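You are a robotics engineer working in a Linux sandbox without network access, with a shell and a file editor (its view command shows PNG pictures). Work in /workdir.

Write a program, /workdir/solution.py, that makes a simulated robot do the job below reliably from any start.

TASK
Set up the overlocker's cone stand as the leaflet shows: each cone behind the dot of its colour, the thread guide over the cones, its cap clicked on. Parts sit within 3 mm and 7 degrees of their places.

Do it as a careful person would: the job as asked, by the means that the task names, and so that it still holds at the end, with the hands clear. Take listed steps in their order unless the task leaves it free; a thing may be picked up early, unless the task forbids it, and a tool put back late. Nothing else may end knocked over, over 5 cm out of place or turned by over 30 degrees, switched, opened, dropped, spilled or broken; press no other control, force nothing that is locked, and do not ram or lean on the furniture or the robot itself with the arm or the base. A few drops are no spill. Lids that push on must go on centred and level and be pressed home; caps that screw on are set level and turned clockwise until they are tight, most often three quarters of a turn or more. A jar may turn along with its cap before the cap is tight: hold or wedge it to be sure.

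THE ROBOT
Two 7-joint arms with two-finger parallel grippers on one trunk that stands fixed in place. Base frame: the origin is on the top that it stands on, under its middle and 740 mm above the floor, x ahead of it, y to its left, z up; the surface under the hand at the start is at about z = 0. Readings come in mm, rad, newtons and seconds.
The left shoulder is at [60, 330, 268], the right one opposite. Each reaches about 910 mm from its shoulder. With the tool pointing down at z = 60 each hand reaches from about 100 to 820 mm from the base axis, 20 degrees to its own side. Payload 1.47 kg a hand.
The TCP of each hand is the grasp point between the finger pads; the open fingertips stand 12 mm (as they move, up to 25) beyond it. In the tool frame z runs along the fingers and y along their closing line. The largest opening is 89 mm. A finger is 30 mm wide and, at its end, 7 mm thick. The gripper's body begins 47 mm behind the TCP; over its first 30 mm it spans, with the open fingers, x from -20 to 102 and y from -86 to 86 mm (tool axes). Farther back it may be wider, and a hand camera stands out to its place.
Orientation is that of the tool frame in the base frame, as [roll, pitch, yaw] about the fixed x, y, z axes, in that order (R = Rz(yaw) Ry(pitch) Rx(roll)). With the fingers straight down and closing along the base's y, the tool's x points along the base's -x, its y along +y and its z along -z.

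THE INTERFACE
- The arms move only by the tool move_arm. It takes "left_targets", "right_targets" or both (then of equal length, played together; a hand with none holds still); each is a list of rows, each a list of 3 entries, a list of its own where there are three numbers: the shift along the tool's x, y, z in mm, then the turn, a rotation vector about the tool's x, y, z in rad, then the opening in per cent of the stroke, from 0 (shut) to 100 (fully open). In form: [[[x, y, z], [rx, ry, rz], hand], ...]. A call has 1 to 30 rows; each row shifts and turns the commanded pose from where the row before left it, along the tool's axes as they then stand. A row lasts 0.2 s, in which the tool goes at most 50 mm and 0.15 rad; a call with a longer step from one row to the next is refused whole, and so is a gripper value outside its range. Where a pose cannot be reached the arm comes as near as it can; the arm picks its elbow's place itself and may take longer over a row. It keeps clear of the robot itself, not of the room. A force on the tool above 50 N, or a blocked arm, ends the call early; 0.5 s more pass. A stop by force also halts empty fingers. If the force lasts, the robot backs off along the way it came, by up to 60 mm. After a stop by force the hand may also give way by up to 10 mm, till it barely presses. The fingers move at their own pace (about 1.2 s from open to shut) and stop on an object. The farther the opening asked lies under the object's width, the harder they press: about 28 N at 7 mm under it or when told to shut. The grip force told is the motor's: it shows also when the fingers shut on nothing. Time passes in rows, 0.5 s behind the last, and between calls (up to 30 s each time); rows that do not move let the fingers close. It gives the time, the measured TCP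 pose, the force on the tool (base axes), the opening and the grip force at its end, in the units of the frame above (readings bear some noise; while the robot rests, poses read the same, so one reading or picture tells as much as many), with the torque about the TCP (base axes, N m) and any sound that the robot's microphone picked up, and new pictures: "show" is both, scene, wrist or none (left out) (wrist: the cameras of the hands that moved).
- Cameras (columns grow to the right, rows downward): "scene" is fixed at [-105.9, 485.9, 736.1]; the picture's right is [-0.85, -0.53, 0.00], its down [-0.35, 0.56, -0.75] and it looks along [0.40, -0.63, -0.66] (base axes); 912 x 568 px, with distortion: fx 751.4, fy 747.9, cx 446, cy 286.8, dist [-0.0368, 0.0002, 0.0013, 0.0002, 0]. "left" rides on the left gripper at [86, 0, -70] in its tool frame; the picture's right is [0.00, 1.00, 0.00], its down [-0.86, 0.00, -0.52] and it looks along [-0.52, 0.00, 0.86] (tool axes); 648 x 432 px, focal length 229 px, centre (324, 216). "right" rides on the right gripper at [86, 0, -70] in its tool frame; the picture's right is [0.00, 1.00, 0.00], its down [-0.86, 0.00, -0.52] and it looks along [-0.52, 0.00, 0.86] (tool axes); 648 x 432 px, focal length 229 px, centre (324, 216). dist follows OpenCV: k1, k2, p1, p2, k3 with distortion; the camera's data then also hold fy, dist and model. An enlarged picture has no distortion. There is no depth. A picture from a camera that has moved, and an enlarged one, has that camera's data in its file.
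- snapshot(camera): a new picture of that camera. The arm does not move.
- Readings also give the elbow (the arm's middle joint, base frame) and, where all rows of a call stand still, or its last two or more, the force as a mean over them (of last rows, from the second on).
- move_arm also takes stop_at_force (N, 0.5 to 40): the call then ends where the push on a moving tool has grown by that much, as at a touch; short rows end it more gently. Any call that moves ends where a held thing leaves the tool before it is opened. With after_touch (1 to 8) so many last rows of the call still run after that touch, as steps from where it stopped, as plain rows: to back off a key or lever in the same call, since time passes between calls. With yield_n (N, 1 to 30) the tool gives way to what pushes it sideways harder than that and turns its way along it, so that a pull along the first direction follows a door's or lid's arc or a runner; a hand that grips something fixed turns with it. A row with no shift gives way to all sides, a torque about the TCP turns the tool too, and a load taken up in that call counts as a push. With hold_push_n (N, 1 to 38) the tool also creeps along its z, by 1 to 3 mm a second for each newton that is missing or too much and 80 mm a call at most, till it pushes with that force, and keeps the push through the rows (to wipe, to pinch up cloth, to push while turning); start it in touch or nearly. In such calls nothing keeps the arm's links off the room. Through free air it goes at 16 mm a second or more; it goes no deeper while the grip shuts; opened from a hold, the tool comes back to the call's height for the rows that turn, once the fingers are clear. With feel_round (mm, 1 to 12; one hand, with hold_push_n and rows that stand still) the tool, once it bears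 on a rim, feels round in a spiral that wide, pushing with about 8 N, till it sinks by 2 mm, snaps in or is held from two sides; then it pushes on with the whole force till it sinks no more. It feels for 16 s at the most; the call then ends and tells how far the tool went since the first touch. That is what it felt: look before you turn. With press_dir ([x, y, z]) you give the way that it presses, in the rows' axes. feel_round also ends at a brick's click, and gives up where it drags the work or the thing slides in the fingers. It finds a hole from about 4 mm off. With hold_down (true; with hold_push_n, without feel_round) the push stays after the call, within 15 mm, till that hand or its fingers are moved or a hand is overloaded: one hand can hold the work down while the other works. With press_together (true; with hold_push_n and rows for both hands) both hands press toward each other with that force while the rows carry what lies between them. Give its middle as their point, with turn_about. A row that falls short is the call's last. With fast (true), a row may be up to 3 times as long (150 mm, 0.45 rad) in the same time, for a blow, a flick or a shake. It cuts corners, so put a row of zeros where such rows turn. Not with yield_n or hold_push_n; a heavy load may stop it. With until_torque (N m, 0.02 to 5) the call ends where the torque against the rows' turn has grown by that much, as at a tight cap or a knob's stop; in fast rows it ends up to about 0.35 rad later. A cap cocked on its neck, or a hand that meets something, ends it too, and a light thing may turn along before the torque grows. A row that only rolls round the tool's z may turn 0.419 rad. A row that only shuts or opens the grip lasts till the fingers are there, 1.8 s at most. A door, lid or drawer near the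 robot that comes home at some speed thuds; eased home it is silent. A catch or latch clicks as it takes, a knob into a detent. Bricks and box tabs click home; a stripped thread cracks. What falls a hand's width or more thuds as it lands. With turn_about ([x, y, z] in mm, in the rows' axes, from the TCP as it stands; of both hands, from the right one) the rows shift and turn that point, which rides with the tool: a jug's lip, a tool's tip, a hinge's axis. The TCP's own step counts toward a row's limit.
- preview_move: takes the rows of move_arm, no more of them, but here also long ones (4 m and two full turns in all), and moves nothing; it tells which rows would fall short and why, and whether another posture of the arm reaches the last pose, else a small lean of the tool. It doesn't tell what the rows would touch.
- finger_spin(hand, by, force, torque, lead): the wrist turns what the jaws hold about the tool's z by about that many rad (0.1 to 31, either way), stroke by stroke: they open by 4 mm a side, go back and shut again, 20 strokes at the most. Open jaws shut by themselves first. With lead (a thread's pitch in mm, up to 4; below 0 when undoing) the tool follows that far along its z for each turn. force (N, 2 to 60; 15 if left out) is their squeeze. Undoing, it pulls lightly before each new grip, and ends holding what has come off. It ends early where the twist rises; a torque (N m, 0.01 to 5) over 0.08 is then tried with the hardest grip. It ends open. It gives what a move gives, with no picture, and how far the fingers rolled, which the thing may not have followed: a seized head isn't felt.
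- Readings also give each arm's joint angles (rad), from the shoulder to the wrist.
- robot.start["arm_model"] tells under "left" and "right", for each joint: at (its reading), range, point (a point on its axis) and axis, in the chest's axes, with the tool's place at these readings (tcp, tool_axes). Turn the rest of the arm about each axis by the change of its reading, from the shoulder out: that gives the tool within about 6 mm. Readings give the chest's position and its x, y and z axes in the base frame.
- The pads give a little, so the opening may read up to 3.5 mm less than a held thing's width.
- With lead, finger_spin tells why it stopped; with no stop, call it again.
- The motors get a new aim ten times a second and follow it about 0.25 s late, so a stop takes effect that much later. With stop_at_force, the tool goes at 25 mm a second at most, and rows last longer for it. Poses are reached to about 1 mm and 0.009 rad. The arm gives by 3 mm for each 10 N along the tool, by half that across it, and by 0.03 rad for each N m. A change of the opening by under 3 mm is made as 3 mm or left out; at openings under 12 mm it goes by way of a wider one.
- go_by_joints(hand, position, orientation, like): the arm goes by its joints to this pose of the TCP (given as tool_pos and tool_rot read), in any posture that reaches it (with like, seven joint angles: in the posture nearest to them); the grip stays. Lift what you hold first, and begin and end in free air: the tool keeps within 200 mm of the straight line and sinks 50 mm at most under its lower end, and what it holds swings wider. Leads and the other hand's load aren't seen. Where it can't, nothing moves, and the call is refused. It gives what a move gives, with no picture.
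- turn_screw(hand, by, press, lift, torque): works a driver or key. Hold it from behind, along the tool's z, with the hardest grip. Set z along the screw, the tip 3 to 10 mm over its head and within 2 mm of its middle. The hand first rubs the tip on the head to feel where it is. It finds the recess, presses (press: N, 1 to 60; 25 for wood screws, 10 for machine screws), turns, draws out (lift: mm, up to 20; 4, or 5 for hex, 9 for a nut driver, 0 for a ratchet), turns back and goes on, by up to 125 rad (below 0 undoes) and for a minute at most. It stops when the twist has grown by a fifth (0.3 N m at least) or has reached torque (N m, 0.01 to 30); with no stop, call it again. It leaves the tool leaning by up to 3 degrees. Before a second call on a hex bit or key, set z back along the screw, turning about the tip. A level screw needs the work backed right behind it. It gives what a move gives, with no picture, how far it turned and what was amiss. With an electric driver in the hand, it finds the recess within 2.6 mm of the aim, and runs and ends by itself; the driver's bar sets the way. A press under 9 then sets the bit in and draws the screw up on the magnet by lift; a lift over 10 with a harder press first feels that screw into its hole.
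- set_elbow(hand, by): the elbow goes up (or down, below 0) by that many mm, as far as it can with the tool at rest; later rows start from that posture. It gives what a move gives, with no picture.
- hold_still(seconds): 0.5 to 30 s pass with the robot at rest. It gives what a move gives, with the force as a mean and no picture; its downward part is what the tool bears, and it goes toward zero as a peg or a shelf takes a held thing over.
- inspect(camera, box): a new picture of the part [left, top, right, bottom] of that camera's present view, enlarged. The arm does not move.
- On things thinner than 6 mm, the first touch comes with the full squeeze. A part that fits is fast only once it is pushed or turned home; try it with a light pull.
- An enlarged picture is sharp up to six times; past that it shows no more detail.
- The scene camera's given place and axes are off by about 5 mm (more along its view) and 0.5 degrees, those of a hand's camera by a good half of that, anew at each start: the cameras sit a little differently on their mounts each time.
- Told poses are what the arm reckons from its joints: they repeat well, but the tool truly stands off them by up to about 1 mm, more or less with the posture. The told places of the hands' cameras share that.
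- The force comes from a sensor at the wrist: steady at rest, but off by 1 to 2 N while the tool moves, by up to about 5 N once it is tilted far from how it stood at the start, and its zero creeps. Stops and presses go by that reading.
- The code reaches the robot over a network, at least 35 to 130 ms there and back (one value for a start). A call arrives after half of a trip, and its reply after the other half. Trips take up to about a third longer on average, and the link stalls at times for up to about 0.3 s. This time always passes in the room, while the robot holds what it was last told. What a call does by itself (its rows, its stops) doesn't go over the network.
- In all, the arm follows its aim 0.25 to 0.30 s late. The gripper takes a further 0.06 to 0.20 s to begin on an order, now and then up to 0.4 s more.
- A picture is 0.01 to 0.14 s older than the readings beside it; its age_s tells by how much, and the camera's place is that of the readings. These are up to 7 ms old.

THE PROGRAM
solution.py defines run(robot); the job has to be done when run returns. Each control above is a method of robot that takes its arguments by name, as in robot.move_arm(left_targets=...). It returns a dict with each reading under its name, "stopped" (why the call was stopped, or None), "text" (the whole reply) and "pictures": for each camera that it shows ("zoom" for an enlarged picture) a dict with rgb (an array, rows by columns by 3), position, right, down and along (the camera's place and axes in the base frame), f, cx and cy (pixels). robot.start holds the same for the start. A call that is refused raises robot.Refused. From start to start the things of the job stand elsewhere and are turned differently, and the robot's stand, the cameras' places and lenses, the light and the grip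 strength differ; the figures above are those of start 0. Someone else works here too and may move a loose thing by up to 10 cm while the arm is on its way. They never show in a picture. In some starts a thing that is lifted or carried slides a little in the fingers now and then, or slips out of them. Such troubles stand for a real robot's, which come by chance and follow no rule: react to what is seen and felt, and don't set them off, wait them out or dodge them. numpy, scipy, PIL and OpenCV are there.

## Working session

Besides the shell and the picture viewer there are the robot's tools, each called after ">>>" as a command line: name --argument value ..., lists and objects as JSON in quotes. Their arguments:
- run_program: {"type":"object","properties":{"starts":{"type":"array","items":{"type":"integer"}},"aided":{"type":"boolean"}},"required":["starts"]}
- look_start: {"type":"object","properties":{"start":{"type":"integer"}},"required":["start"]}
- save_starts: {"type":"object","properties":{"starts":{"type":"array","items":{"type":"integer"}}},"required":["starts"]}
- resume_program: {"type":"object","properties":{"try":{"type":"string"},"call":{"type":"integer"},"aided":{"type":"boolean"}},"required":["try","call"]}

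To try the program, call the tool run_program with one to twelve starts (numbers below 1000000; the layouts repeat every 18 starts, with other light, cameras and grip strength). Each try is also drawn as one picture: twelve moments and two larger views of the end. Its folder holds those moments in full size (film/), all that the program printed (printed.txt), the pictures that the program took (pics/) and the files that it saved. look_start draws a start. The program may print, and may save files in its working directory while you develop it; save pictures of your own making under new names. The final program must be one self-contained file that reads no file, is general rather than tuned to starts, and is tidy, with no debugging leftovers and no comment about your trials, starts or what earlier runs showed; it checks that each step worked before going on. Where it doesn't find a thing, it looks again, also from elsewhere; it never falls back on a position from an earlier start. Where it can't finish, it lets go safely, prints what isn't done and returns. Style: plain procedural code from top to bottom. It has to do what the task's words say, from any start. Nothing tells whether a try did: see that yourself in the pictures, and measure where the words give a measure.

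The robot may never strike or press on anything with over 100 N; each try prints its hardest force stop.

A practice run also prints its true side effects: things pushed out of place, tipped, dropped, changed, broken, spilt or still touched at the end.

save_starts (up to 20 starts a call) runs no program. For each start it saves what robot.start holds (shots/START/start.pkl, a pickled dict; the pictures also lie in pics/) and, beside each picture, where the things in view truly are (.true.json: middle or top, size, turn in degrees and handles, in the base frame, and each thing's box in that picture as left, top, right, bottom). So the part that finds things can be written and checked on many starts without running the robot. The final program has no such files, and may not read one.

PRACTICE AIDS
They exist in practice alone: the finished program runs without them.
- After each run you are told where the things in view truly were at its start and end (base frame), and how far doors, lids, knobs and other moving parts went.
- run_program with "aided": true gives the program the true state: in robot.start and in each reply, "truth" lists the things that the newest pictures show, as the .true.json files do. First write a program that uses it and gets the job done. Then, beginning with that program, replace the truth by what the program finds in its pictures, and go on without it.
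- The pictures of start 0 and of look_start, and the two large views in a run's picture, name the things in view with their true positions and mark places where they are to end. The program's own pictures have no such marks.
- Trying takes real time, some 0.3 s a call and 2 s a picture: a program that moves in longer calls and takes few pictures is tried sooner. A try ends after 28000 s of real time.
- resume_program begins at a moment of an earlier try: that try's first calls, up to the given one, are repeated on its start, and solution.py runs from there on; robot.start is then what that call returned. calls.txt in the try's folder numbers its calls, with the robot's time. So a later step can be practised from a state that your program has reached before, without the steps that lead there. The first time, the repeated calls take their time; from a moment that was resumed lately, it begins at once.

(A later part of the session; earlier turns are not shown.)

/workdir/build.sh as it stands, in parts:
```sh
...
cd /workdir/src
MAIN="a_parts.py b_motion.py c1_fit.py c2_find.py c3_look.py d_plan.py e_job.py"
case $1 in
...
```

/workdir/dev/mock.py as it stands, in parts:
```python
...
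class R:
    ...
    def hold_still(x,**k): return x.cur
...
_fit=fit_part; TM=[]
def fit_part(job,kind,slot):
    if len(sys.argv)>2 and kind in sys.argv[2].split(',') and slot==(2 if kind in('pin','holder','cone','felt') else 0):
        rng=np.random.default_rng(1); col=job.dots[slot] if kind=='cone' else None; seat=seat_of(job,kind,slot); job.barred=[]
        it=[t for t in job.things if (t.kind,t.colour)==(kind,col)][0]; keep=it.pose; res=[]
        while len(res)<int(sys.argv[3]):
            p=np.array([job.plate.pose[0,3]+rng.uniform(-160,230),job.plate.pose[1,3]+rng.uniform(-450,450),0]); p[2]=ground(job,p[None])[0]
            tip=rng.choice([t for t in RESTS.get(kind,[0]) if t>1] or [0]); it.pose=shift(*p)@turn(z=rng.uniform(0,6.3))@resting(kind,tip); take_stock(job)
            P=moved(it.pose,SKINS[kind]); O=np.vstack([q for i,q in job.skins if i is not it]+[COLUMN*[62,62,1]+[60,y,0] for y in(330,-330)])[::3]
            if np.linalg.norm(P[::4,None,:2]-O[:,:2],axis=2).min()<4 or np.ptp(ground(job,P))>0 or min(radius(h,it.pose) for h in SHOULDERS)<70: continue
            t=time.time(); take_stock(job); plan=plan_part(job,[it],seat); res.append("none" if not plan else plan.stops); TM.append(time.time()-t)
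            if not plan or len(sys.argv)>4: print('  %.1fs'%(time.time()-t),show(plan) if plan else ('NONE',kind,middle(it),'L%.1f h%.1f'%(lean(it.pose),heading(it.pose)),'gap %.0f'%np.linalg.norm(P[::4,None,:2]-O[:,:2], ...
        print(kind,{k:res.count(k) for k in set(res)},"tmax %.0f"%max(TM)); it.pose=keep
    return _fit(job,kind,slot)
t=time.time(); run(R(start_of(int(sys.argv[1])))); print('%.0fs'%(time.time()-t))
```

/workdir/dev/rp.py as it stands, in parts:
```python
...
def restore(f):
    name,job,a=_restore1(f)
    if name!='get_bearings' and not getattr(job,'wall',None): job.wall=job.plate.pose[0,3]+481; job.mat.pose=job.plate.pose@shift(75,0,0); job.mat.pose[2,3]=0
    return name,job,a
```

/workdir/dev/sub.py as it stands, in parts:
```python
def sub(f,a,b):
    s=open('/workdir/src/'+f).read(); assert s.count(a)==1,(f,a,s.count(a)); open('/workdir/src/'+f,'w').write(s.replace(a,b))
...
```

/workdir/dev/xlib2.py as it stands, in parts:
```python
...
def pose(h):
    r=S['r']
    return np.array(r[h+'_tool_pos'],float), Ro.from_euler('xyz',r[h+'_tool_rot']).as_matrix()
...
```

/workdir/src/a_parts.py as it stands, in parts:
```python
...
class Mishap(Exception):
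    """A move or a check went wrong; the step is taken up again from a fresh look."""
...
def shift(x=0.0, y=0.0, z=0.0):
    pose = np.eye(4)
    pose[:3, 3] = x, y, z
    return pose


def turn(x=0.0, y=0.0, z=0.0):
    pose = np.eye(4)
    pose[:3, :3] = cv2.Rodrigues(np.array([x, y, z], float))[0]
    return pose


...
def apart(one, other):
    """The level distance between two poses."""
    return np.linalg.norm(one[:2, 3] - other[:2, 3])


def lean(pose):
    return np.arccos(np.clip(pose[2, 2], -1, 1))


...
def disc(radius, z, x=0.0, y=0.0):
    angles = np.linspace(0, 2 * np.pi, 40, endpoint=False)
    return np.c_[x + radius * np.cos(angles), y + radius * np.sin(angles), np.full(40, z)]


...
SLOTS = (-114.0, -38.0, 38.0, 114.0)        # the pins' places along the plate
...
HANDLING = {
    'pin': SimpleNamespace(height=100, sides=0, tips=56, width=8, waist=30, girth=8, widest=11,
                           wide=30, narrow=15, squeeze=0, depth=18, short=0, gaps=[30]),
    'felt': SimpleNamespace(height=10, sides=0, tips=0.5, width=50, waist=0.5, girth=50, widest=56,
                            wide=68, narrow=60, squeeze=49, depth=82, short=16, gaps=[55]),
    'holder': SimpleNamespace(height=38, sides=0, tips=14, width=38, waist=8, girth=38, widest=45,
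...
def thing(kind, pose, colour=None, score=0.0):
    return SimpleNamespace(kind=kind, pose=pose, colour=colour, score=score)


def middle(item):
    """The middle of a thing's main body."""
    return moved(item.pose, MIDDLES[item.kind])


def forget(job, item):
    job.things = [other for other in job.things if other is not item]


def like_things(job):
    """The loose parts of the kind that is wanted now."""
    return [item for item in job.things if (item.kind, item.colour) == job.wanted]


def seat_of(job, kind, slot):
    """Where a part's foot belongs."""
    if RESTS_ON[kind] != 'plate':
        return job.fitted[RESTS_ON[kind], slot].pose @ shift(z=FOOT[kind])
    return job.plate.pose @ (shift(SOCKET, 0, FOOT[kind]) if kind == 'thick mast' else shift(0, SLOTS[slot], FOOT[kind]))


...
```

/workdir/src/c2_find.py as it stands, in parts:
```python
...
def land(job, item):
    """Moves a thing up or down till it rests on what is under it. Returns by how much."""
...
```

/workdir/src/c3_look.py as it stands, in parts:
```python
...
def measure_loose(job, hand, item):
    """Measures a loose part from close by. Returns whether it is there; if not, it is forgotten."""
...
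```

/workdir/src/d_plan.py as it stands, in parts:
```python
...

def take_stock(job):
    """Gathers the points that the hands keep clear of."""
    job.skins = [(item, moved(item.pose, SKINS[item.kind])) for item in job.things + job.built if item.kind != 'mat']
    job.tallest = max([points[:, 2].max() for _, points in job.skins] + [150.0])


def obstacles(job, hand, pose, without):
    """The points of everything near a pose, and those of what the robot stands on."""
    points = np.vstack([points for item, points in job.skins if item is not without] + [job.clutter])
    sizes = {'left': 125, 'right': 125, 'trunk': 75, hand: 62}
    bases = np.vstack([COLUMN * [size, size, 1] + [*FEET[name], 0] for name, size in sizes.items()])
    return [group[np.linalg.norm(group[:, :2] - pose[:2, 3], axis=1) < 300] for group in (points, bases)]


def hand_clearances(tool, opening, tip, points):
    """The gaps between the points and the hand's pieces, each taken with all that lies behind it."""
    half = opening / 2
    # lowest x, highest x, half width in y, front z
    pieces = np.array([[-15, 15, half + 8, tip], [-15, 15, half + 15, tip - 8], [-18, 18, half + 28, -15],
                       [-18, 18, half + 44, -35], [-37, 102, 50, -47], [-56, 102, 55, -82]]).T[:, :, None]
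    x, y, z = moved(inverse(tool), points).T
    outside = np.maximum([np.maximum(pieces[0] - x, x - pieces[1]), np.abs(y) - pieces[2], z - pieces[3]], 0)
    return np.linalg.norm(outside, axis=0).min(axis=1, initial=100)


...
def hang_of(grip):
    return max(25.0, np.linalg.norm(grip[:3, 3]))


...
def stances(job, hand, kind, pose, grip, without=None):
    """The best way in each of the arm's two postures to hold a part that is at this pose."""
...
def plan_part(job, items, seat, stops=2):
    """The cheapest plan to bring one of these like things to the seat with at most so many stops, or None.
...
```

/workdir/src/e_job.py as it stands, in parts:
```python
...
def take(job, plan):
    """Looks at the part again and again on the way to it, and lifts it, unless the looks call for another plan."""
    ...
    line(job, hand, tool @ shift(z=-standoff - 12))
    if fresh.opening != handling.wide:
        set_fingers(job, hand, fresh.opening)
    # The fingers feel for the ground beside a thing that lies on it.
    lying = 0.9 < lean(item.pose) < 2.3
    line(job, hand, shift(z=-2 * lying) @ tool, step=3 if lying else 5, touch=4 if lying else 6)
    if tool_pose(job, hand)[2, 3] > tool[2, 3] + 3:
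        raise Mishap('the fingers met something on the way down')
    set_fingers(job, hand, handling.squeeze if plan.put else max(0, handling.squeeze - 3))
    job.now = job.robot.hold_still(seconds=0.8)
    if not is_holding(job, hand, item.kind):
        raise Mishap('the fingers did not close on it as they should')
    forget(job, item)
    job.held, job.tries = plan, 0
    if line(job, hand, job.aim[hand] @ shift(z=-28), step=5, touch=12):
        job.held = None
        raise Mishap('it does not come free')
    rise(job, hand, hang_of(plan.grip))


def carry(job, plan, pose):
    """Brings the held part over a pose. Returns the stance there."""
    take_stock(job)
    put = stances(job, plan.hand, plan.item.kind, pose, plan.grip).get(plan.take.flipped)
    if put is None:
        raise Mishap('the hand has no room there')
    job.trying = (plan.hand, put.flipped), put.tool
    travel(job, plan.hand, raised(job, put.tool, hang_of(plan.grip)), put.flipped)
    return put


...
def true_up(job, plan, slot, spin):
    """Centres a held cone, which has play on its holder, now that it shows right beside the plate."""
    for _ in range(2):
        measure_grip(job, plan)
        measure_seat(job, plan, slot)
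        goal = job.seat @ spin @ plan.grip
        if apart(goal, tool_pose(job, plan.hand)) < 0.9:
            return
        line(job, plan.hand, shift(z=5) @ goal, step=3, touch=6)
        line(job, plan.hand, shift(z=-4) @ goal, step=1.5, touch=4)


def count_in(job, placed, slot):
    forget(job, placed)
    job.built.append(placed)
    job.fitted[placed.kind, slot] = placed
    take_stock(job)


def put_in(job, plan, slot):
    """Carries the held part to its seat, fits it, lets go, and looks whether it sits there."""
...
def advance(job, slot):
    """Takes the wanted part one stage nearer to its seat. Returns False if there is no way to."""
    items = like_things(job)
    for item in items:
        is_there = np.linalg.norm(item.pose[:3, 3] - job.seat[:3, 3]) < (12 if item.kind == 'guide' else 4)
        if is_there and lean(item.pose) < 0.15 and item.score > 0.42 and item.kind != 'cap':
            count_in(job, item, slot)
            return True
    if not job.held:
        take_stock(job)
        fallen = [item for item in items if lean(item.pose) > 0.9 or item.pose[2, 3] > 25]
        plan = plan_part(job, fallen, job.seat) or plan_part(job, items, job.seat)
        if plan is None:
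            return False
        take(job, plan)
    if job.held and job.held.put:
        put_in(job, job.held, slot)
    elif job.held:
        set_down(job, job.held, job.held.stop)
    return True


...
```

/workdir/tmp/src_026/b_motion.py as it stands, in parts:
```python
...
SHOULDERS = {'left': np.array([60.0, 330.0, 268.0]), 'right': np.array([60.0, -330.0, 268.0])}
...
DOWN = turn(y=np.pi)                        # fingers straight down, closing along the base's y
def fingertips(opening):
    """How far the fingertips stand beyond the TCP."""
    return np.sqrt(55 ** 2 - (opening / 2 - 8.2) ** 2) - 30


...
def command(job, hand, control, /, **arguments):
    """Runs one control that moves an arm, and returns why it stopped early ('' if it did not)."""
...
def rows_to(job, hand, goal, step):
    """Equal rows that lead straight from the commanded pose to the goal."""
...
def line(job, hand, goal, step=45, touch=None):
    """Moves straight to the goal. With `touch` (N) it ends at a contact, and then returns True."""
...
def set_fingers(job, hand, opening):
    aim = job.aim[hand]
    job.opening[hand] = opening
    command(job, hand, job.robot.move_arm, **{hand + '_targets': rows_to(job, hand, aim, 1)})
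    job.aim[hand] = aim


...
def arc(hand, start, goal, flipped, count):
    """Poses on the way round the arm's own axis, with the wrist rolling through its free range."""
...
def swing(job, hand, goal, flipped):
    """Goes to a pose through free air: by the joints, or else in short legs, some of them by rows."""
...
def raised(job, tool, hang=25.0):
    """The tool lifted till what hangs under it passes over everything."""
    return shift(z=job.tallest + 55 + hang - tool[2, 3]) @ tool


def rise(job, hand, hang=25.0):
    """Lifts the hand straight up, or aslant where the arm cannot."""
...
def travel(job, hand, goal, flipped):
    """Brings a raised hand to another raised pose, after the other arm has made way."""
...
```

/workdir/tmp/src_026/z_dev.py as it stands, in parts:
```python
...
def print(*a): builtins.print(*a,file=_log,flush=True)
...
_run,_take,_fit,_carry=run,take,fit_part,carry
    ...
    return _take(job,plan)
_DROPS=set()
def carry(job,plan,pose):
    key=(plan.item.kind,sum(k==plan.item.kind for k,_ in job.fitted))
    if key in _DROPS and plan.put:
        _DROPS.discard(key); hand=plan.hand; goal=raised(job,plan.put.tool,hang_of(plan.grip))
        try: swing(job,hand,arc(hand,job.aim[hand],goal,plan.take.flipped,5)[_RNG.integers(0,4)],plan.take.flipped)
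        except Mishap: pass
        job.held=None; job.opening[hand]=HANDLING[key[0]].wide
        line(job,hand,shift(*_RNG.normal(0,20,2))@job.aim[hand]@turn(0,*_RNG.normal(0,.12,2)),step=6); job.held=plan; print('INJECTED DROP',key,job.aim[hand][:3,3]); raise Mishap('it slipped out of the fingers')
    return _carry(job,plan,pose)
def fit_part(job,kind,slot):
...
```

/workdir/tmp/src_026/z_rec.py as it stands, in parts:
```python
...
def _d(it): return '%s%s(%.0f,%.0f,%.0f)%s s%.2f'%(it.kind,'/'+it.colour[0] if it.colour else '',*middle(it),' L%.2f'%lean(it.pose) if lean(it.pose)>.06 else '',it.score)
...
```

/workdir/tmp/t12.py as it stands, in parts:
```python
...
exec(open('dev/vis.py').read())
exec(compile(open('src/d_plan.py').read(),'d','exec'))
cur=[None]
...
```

View /workdir/tmp/m.png

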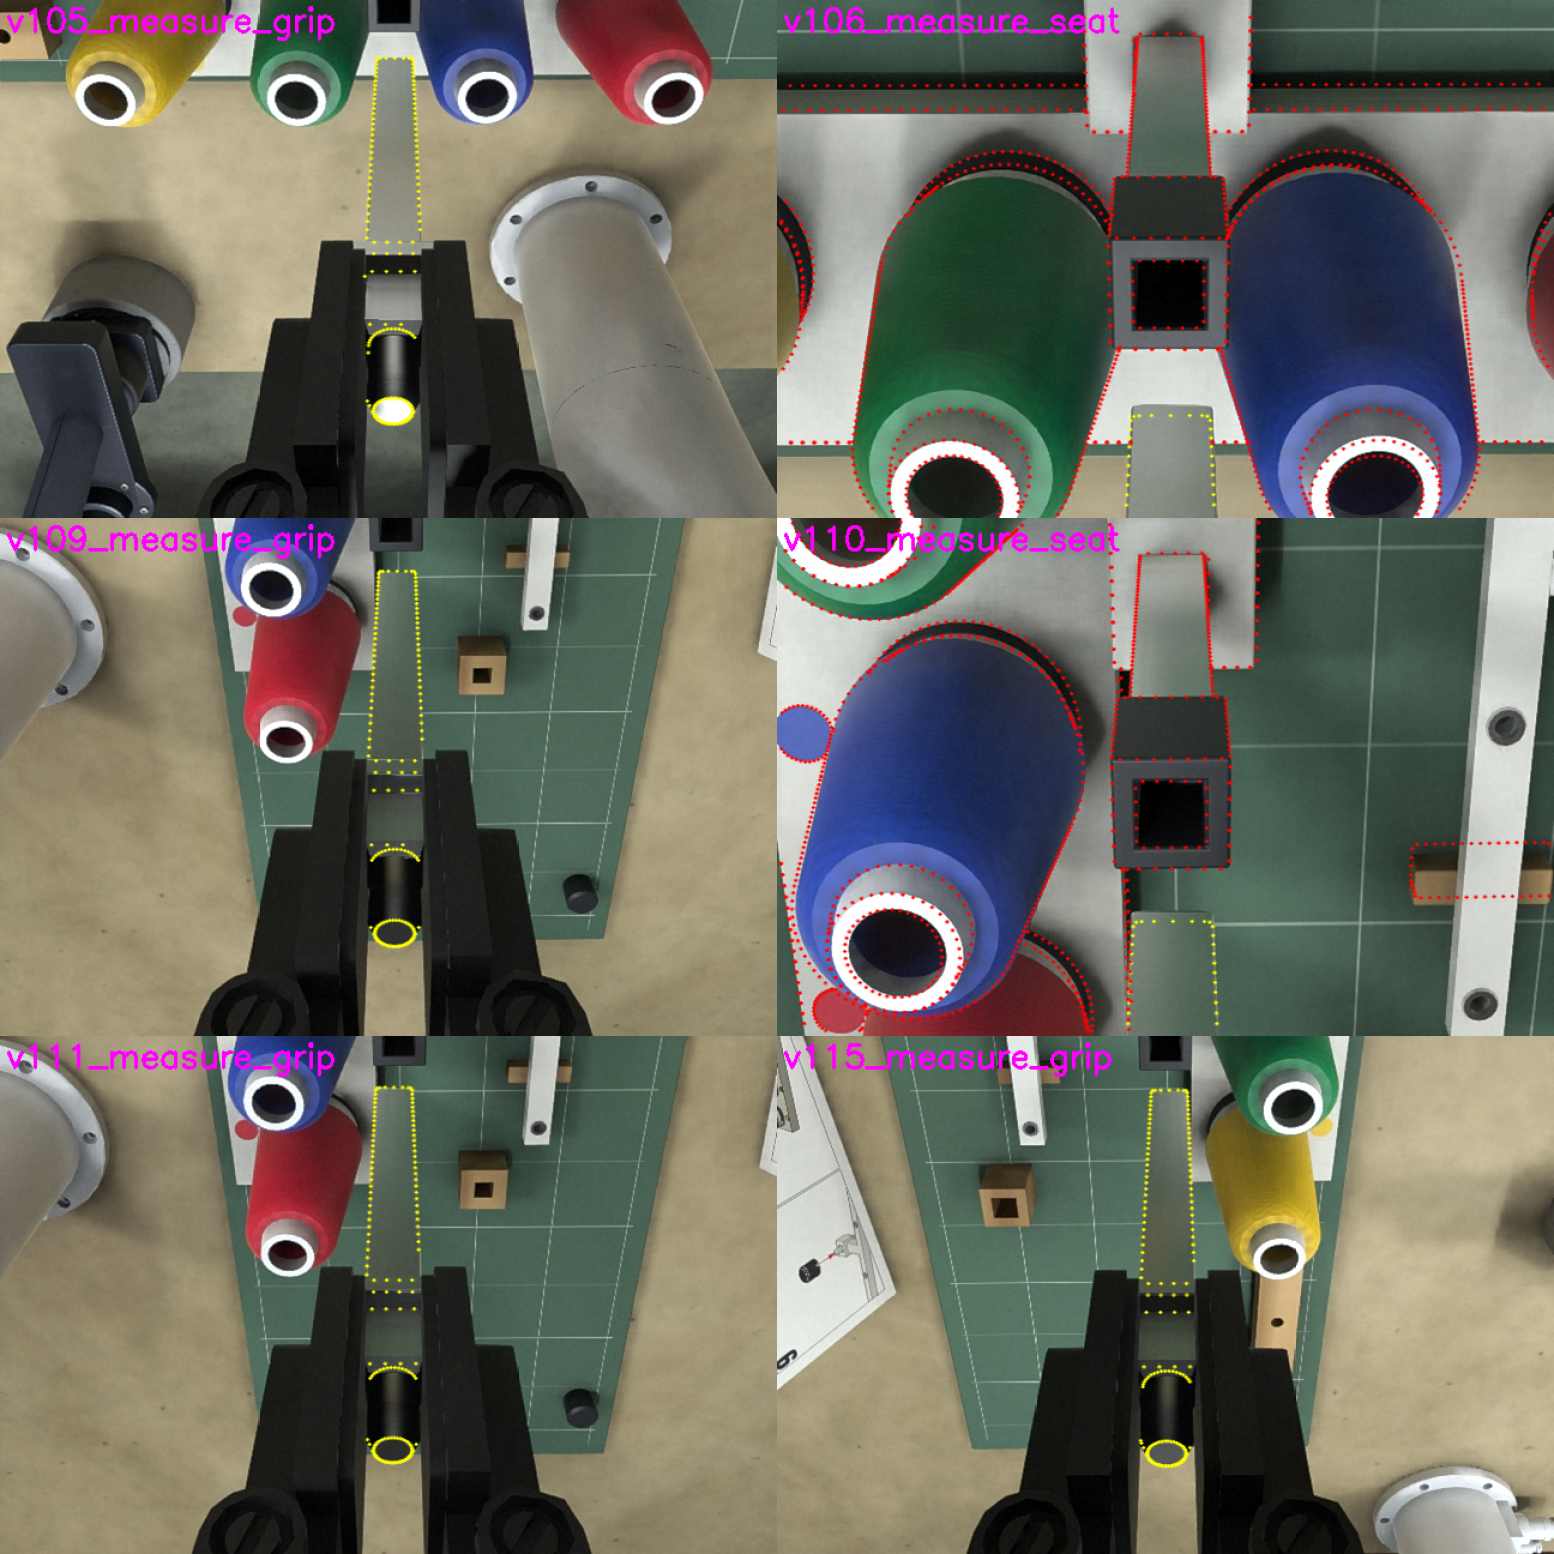

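```bash
cd /workdir && export OMP_NUM_THREADS=1 OPENBLAS_NUM_THREADS=1 && cat > tmp/e.py <<'EOF'
exec(open('dev/sub.py').read())
open('src/d_plan.py','a').write('''

def plan_drag(job, item):
    """How shut fingertips on top of a hemmed-in felt can draw it to where it can be taken, or None."""
    points, _ = obstacles(job, 'left', item.pose, item)
    higher = KDTree(points[points[:, 2] > middle(item)[2] + 6, :2])
    pokes = [shift(z=HANDLING['felt'].height + 15 * abs(np.sin(pitch))) @ turn(y=pitch) @ DOWN @ shift(z=-fingertips(0))
             for pitch in (0.3, -0.3, 0.55, -0.55)]
    starts = [(hand, stance) for hand in SHOULDERS for poke in pokes
              for stance in stances(job, hand, 'fingertips', item.pose, poke, item).values()]
    for way in np.vstack([disc(size, 0)[::5] for size in (30, 45, 65)]):
        path = middle(item) + np.outer([0.3, 0.6, 1], way)
        options = [SimpleNamespace(cost=stance.cost, hand=hand, take=stance, way=way) for hand, stance in starts
                   if hand_clearances(shift(*way) @ stance.tool, 0, fingertips(0), points).min() > 3]
        goal = thing('felt', shift(*way) @ item.pose, score=1)
        if options and higher.query(path[:, :2])[0].min() > 25 and plan_part(job, [goal], job.seat):
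            return min(options, key=lambda option: option.cost)
    return None
''')
sub('e_job.py','def carry(job, plan, pose):','''def drag_out(job, item):
    """Draws a felt that leaves the fingers no room into the open. Returns False if there is no way to."""
    forget(job, item)
    take_stock(job)
    plan = plan_drag(job, item)
    job.things.append(item)
    if plan is None:
        return False
    hand, tool = plan.hand, plan.take.tool
    job.trying, job.opening[hand] = ((hand, plan.take.flipped), tool), 40
    travel(job, hand, raised(job, tool), plan.take.flipped)
    line(job, hand, shift(z=100) @ tool)
    seen = middle(item)
    if measure_loose(job, hand, item) and np.linalg.norm(middle(item) - seen) < 6:
        set_fingers(job, hand, 0)
        line(job, hand, shift(z=15) @ tool)
        line(job, hand, shift(z=-8) @ tool, step=3, touch=4)
        line(job, hand, shift(*plan.way + [0, 0, -3]) @ job.aim[hand], step=4, touch=12)
        item.pose = shift(*plan.way) @ item.pose
        line(job, hand, shift(z=90) @ job.aim[hand])
        set_fingers(job, hand, 40)
        measure_loose(job, hand, item)
    rise(job, hand)
    return True


def carry(job, plan, pose):''')
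sub('e_job.py',"""        plan = plan_part(job, fallen, job.seat) or plan_part(job, items, job.seat)
        if plan is None:
            return False
""","""        in_the_way = [item for item in fallen if apart(item.pose, job.seat) < 60]
        plan = plan_part(job, fallen, job.seat) or plan_part(job, in_the_way or items, job.seat)
        if plan is None:
            return any(drag_out(job, item) for item in in_the_way or items if item.kind == 'felt')
""")
sub('e_job.py',"item.score > 0.42 and item.kind != 'cap'","item.score > 0.48 and item.kind != 'cap'")
sub('e_job.py',"""    job.fitted[placed.kind, slot] = placed
""","""    job.fitted[placed.kind, slot] = placed
    if slot == len(SLOTS) - 1 or placed.kind == 'cone':
        for item in like_things(job):
            forget(job, item)
""")
sub('e_job.py',"""    set_fingers(job, hand, handling.squeeze if plan.put else max(0, handling.squeeze - 3))
    job.now = job.robot.hold_still(seconds=0.8)
""","""    set_fingers(job, hand, handling.squeeze if plan.put else max(0, handling.squeeze - 3))
    job.now = job.robot.hold_still(seconds=1.2)
""")
sub('b_motion.py',"""    command(job, hand, job.robot.move_arm, **{hand + '_targets': rows_to(job, hand, aim, 1)})
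    job.aim[hand] = aim
""","""    for _ in range(2):
        stopped = command(job, hand, job.robot.move_arm, **{hand + '_targets': rows_to(job, hand, job.aim[hand], 1)})
        if 'left the tool' not in stopped:
            break
    job.aim[hand] = aim
""")
s=open('dev/mock.py').read()
s=s.replace("    take_stock(job)\nlook_again","    job.wall=job.plate.pose[0,3]+481\n    for t in job.things: t.score=.6\n    take_stock(job)\nlook_again")
s=s.replace("    return _fit(job,kind,slot)","""    if sys.argv[2:3]==['plate'] and (kind,slot)==('felt',2):
        rng=np.random.default_rng(2); seat=job.seat=seat_of(job,kind,slot); job.barred=[]; it=[t for t in job.things if t.kind==kind][0]; res=[]; forget(job,it); take_stock(job)
        while len(res)<int(sys.argv[3]):
            x,y=rng.uniform(-45,35),rng.uniform(-40,150)
            if min(np.hypot(x,y-s) for s in SLOTS)<31.5 or np.hypot(max(0,36-x),max(0,abs(y)-18))<27.5: continue
            it.pose=job.plate.pose@shift(x,y,22); land(job,it); t=time.time(); plan=plan_part(job,[it],seat); d=None if plan else plan_drag(job,it)
            res.append('take%d'%plan.stops if plan else 'drag' if d else 'none')
            if not plan: print('%.0f %.0f z%.0f'%(x,y,it.pose[2,3]),res[-1],(d.hand,d.way,round(d.cost),round(np.pi-lean(d.take.tool),2)) if d else '','%.1fs'%(time.time()-t))
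        print({k:res.count(k) for k in set(res)}); sys.exit()
    return _fit(job,kind,slot)""")
open('dev/mock.py','w').write(s)
EOF
python3 tmp/e.py; grep -h "left the tool" runs/02[57]*/log.txt | grep -v "\[12\]\| J " | cut -c1-200 | head; python3 dev/mock.py 0 plate 50; python3 dev/mock.py 11 plate 30
```

```text
   #491 696s r m [371.8 144.5 279.4] F [ 0.6  0.8 -0.7] w 0.0 12.8   stopped in row 4 (right hand): the held thing left the tool; the commanded pose is now the 
   #178 272s r m [ 211.8 -397.4   36.3] F [-0.2 -0.2  2.4] w 51.8 2.8   stopped in row 1 (right hand): the held thing left the tool; the commanded pose is now the 
   #207 310s r m [ 211.4 -397.5   36.3] F [ 0.1 -0.3  0.4] w 51.2 6.0   stopped in row 1 (right hand): the held thing left the tool; the commanded pose is now the 
-24 17 z31 drag ('right', array([-21.2,  21.2,   0. ]), 14, np.float64(0.3)) 2.0s
-23 85 z31 drag ('right', array([-21.2,  21.2,   0. ]), 14, np.float64(0.3)) 2.6s
-11 80 z31 drag ('right', array([-30.,   0.,   0.]), 18, np.float64(0.55)) 3.0s
-14 -4 z41 drag ('right', array([-21.2,  21.2,   0. ]), 15, np.float64(0.3)) 2.0s
-36 -20 z41 drag ('right', array([-21.2,  21.2,   0. ]), 13, np.float64(0.3)) 0.9s
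-29 128 z31 drag ('right', array([21.2, 21.2,  0. ]), 14, np.float64(0.3)) 2.7s
-4 73 z31 drag ('right', array([-30.,   0.,   0.]), 20, np.float64(0.55)) 2.9s
-3 1 z41 drag ('right', array([30.,  0.,  0.]), 18, np.float64(0.55)) 2.0s
-37 -33 z41 drag ('right', array([-21.2,  21.2,   0. ]), 16, np.float64(0.3)) 0.8s
-12 -3 z41 drag ('right', array([-21.2,  21.2,   0. ]), 15, np.float64(0.3)) 2.0s
-6 78 z31 drag ('right', array([-21.2,  21.2,   0. ]), 18, np.float64(0.55)) 3.2s
15 69 z31 drag ('right', array([30.,  0.,  0.]), 14, np.float64(0.3)) 1.4s
-36 -29 z41 drag ('right', array([-21.2,  21.2,   0. ]), 16, np.float64(0.3)) 0.9s
-40 -0 z31 drag ('right', array([ 0., 30.,  0.]), 13, np.float64(0.3)) 2.7s
-40 -5 z31 drag ('right', array([ 0., 30.,  0.]), 13, np.float64(0.3)) 2.0s
21 64 z31 drag ('right', array([30.,  0.,  0.]), 13, np.float64(0.3)) 2.4s
26 66 z31 drag ('right', array([30.,  0.,  0.]), 12, np.float64(0.3)) 1.6s
-37 -39 z41 drag ('right', array([-21.2,  21.2,   0. ]), 19, np.float64(0.3)) 1.5s
-7 72 z31 drag ('right', array([-30.,   0.,   0.]), 19, np.float64(0.55)) 3.2s
-21 84 z31 drag ('right', array([-21.2,  21.2,   0. ]), 14, np.float64(0.3)) 2.8s
-10 74 z31 drag ('right', array([-21.2,  21.2,   0. ]), 17, np.float64(0.3)) 2.7s
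{'take1': 28, 'drag': 21, 'take0': 1}
-24 17 z31 drag ('right', array([-21.2,  21.2,   0. ]), 13, np.float64(0.3)) 3.2s
-11 80 z31 drag ('left', array([-21.2,  21.2,   0. ]), 16, np.float64(0.3)) 3.0s
-14 -4 z41 drag ('right', array([-21.2,  21.2,   0. ]), 14, np.float64(0.3)) 3.0s
-29 128 z31 drag ('left', array([ 0., 30.,  0.]), 14, np.float64(0.3)) 1.6s
-4 73 z31 drag ('left', array([-21.2,  21.2,   0. ]), 21, np.float64(0.55)) 2.6s
-3 1 z41 drag ('right', array([30.,  0.,  0.]), 18, np.float64(0.55)) 2.8s
-14 145 z31 drag ('left', array([ 0., 30.,  0.]), 22, np.float64(0.55)) 1.1s
-12 -3 z41 drag ('right', array([-21.2,  21.2,   0. ]), 14, np.float64(0.3)) 2.8s
-6 78 z31 drag ('left', array([30.,  0.,  0.]), 20, np.float64(0.55)) 2.7s
15 69 z31 drag ('right', array([30.,  0.,  0.]), 14, np.float64(0.3)) 1.3s
-33 -0 z31 drag ('right', array([ 0., 30.,  0.]), 12, np.float64(0.3)) 3.1s
-40 -0 z31 drag ('right', array([ 0., 30.,  0.]), 12, np.float64(0.3)) 3.2s
-40 -5 z31 drag ('right', array([ 0., 30.,  0.]), 12, np.float64(0.3)) 2.5s
-38 8 z31 drag ('right', array([ 0., 30.,  0.]), 12, np.float64(0.3)) 3.4s
21 64 z31 drag ('right', array([30.,  0.,  0.]), 13, np.float64(0.3)) 2.4s
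{'drag': 15, 'take1': 15}
```

```bash
cd /workdir && export OMP_NUM_THREADS=1 OPENBLAS_NUM_THREADS=1 && cat > tmp/e.py <<'EOF'
exec(open('dev/sub.py').read())
sub('d_plan.py',"    higher = KDTree(points[points[:, 2] > middle(item)[2] + 6, :2])\n","""    under = (np.linalg.norm(points[:, :2] - middle(item)[:2], axis=1) < 25) & (points[:, 2] < middle(item)[2] + 6)
    higher = KDTree(points[points[:, 2] > points[under, 2].max(initial=item.pose[2, 3]) + 3, :2])
""")
sub('d_plan.py',"[0].min() > 25 and plan_part","[0].min() > 26 and plan_part")
sub('d_plan.py',"[-37, 102, 50, -47], [-56, 102, 55, -82]]","[-22, 102, 50, -47], [-56, 102, 55, -77]]")
s=open('src/z_dev.py').read()
a=s.index("    if key in _DROPS and plan.put:"); b=s.index("    return _carry(job,plan,pose)")
s=s[:a]+'''    for mode in ('way','seat'):
      if key+(mode,) in _DROPS and plan.put:
        _DROPS.discard(key+(mode,)); hand=plan.hand; goal=raised(job,plan.put.tool,hang_of(plan.grip))
        if mode=='way':
            try: swing(job,hand,arc(hand,job.aim[hand],goal,plan.take.flipped,5)[_RNG.integers(0,4)],plan.take.flipped)
            except Mishap: pass
        else:
            _carry(job,plan,pose); line(job,hand,shift(_RNG.normal(0,10),_RNG.uniform(-45,45),-20)@job.aim[hand])
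        job.held=None; job.opening[hand]=HANDLING[key[0]].wide
        line(job,hand,shift(*_RNG.normal(0,20 if mode=='way' else 2,2))@job.aim[hand]@turn(0,*_RNG.normal(0,.12 if mode=='way' else .03,2)),step=6 if mode=='way' else .7); job.held=plan; print('INJECTED DROP',key,mode,job.aim[hand][:3,3]); raise Mishap('it slipped out of the fingers')
'''+s[b:]
s=s.replace("_DROPS=set()","""_DROPS=set(); _drag=drag_out
def drag_out(job,item): print(' DRAG',_d(item)); r=_drag(job,item); print(' dragged',r); return r""")
open('src/z_dev.py','w').write(s)
EOF
python3 tmp/e.py;  python3 dev/mock.py 0 plate 40 | tail -22; python3 dev/mock.py 3 | tail -25; ./build.sh dev 'STEPS[:]=[s for s in STEPS if s[0] not in ("holder","cone")]; INJECT=lambda rng:{("felt",k,"seat") for k in range(4) if rng.random()<.7}|{("felt",int(rng.integers(4)),"way")}'; rm -rf tmp/src_028; cp -r src tmp/src_028
```

```text
-24 17 z31 drag ('right', array([-21.2,  21.2,   0. ]), 14, np.float64(0.3)) 1.0s
-23 85 z31 drag ('right', array([-21.2,  21.2,   0. ]), 14, np.float64(0.3)) 1.3s
-11 80 z31 drag ('right', array([-21.2,  21.2,   0. ]), 18, np.float64(0.55)) 1.2s
-4 73 z31 drag ('right', array([-30.,   0.,   0.]), 20, np.float64(0.55)) 1.9s
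-3 1 z41 drag ('right', array([-30.,   0.,   0.]), 17, np.float64(0.3)) 1.6s
-37 -33 z41 drag ('right', array([-21.2,  21.2,   0. ]), 14, np.float64(0.3)) 0.7s
-6 78 z31 drag ('right', array([-30.,   0.,   0.]), 18, np.float64(0.55)) 2.9s
-40 -0 z31 drag ('right', array([ 0., 30.,  0.]), 13, np.float64(0.3)) 0.8s
-40 -5 z31 drag ('right', array([ 0., 30.,  0.]), 13, np.float64(0.3)) 0.9s
21 64 z31 drag ('right', array([30.,  0.,  0.]), 13, np.float64(0.3)) 1.1s
-37 -39 z41 drag ('right', array([-21.2,  21.2,   0. ]), 18, np.float64(0.3)) 1.2s
-21 84 z31 drag ('right', array([-21.2,  21.2,   0. ]), 14, np.float64(0.3)) 1.1s
{'take0': 7, 'take1': 21, 'drag': 12}
 take pin [232.  17.  59.] L0.0 h-0.0 right cost 24 flip True put toollean 0.00 pitch -0.00
 take pin [232.  69.  59.] L0.0 h-0.0 right cost 15 flip True put toollean 0.00 pitch -0.00
 take pin [232. 121.  59.] L0.0 h-0.0 right cost 10 flip False put toollean 0.00 pitch -0.00
 take pin [232. 173.  59.] L0.0 h-0.0 right cost 8 flip False put toollean 0.00 pitch -0.00
 take felt [ 126. -497.    5.] L0.0 h-0.0 right cost -13 flip True put toollean 0.00 pitch -0.00
 take felt [ 253. -477.   14.] L0.0 h-0.0 right cost 4 flip True put toollean 0.00 pitch -0.00
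 take felt [ 109. -623.    5.] L0.0 h-0.0 right cost 12 flip False put toollean 0.00 pitch -0.00
 take felt [ 332. -503.   14.] L0.0 h-0.0 right cost 6 flip False put toollean 0.00 pitch -0.00
 take holder [ 332. -591.   28.] L0.0 h-0.0 right cost 18 flip True put toollean 0.00 pitch -0.00
 take holder [ 326. -431.   28.] L0.0 h-0.0 right cost 15 flip True put toollean 0.00 pitch -0.00
 take holder [ 404. -428.   28.] L0.0 h-0.0 right cost 11 flip False put toollean 0.00 pitch -0.00
 take holder [ 400. -528.   28.] L0.0 h-0.0 right cost 6 flip False put toollean 0.00 pitch -0.00
 take cone [322.  45.  60.] L0.0 h-0.0 right cost 25 flip True put toollean 0.00 pitch -0.00
 take cone [422. 145.  60.] L0.0 h-0.0 right cost 15 flip False put toollean 0.00 pitch -0.00
 take cone [322. 145.  60.] L0.0 h-0.0 right cost 3 flip False put toollean 0.00 pitch -0.00
 take cone [422.  45.  60.] L0.0 h-0.0 right cost 4 flip False put toollean 0.00 pitch -0.00
 take thick mast [407. -35.  77.] L0.0 h-0.0 right cost 3 flip False put toollean 0.00 pitch -0.00
 take thin mast [ 357. -355.   52.] L0.0 h-0.0 right cost 2 flip False put toollean 0.00 pitch -0.00
 take guide [ 387. -200.   26.] L0.0 h-0.0 right cost 14 flip False put toollean 0.00 pitch 0.00
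 take cap [ 422. -560.   19.] L0.0 h-0.0 right cost 3 flip False put toollean 0.00 pitch -0.00
The cone stand is set up.
4s
1787 ../solution.py
```

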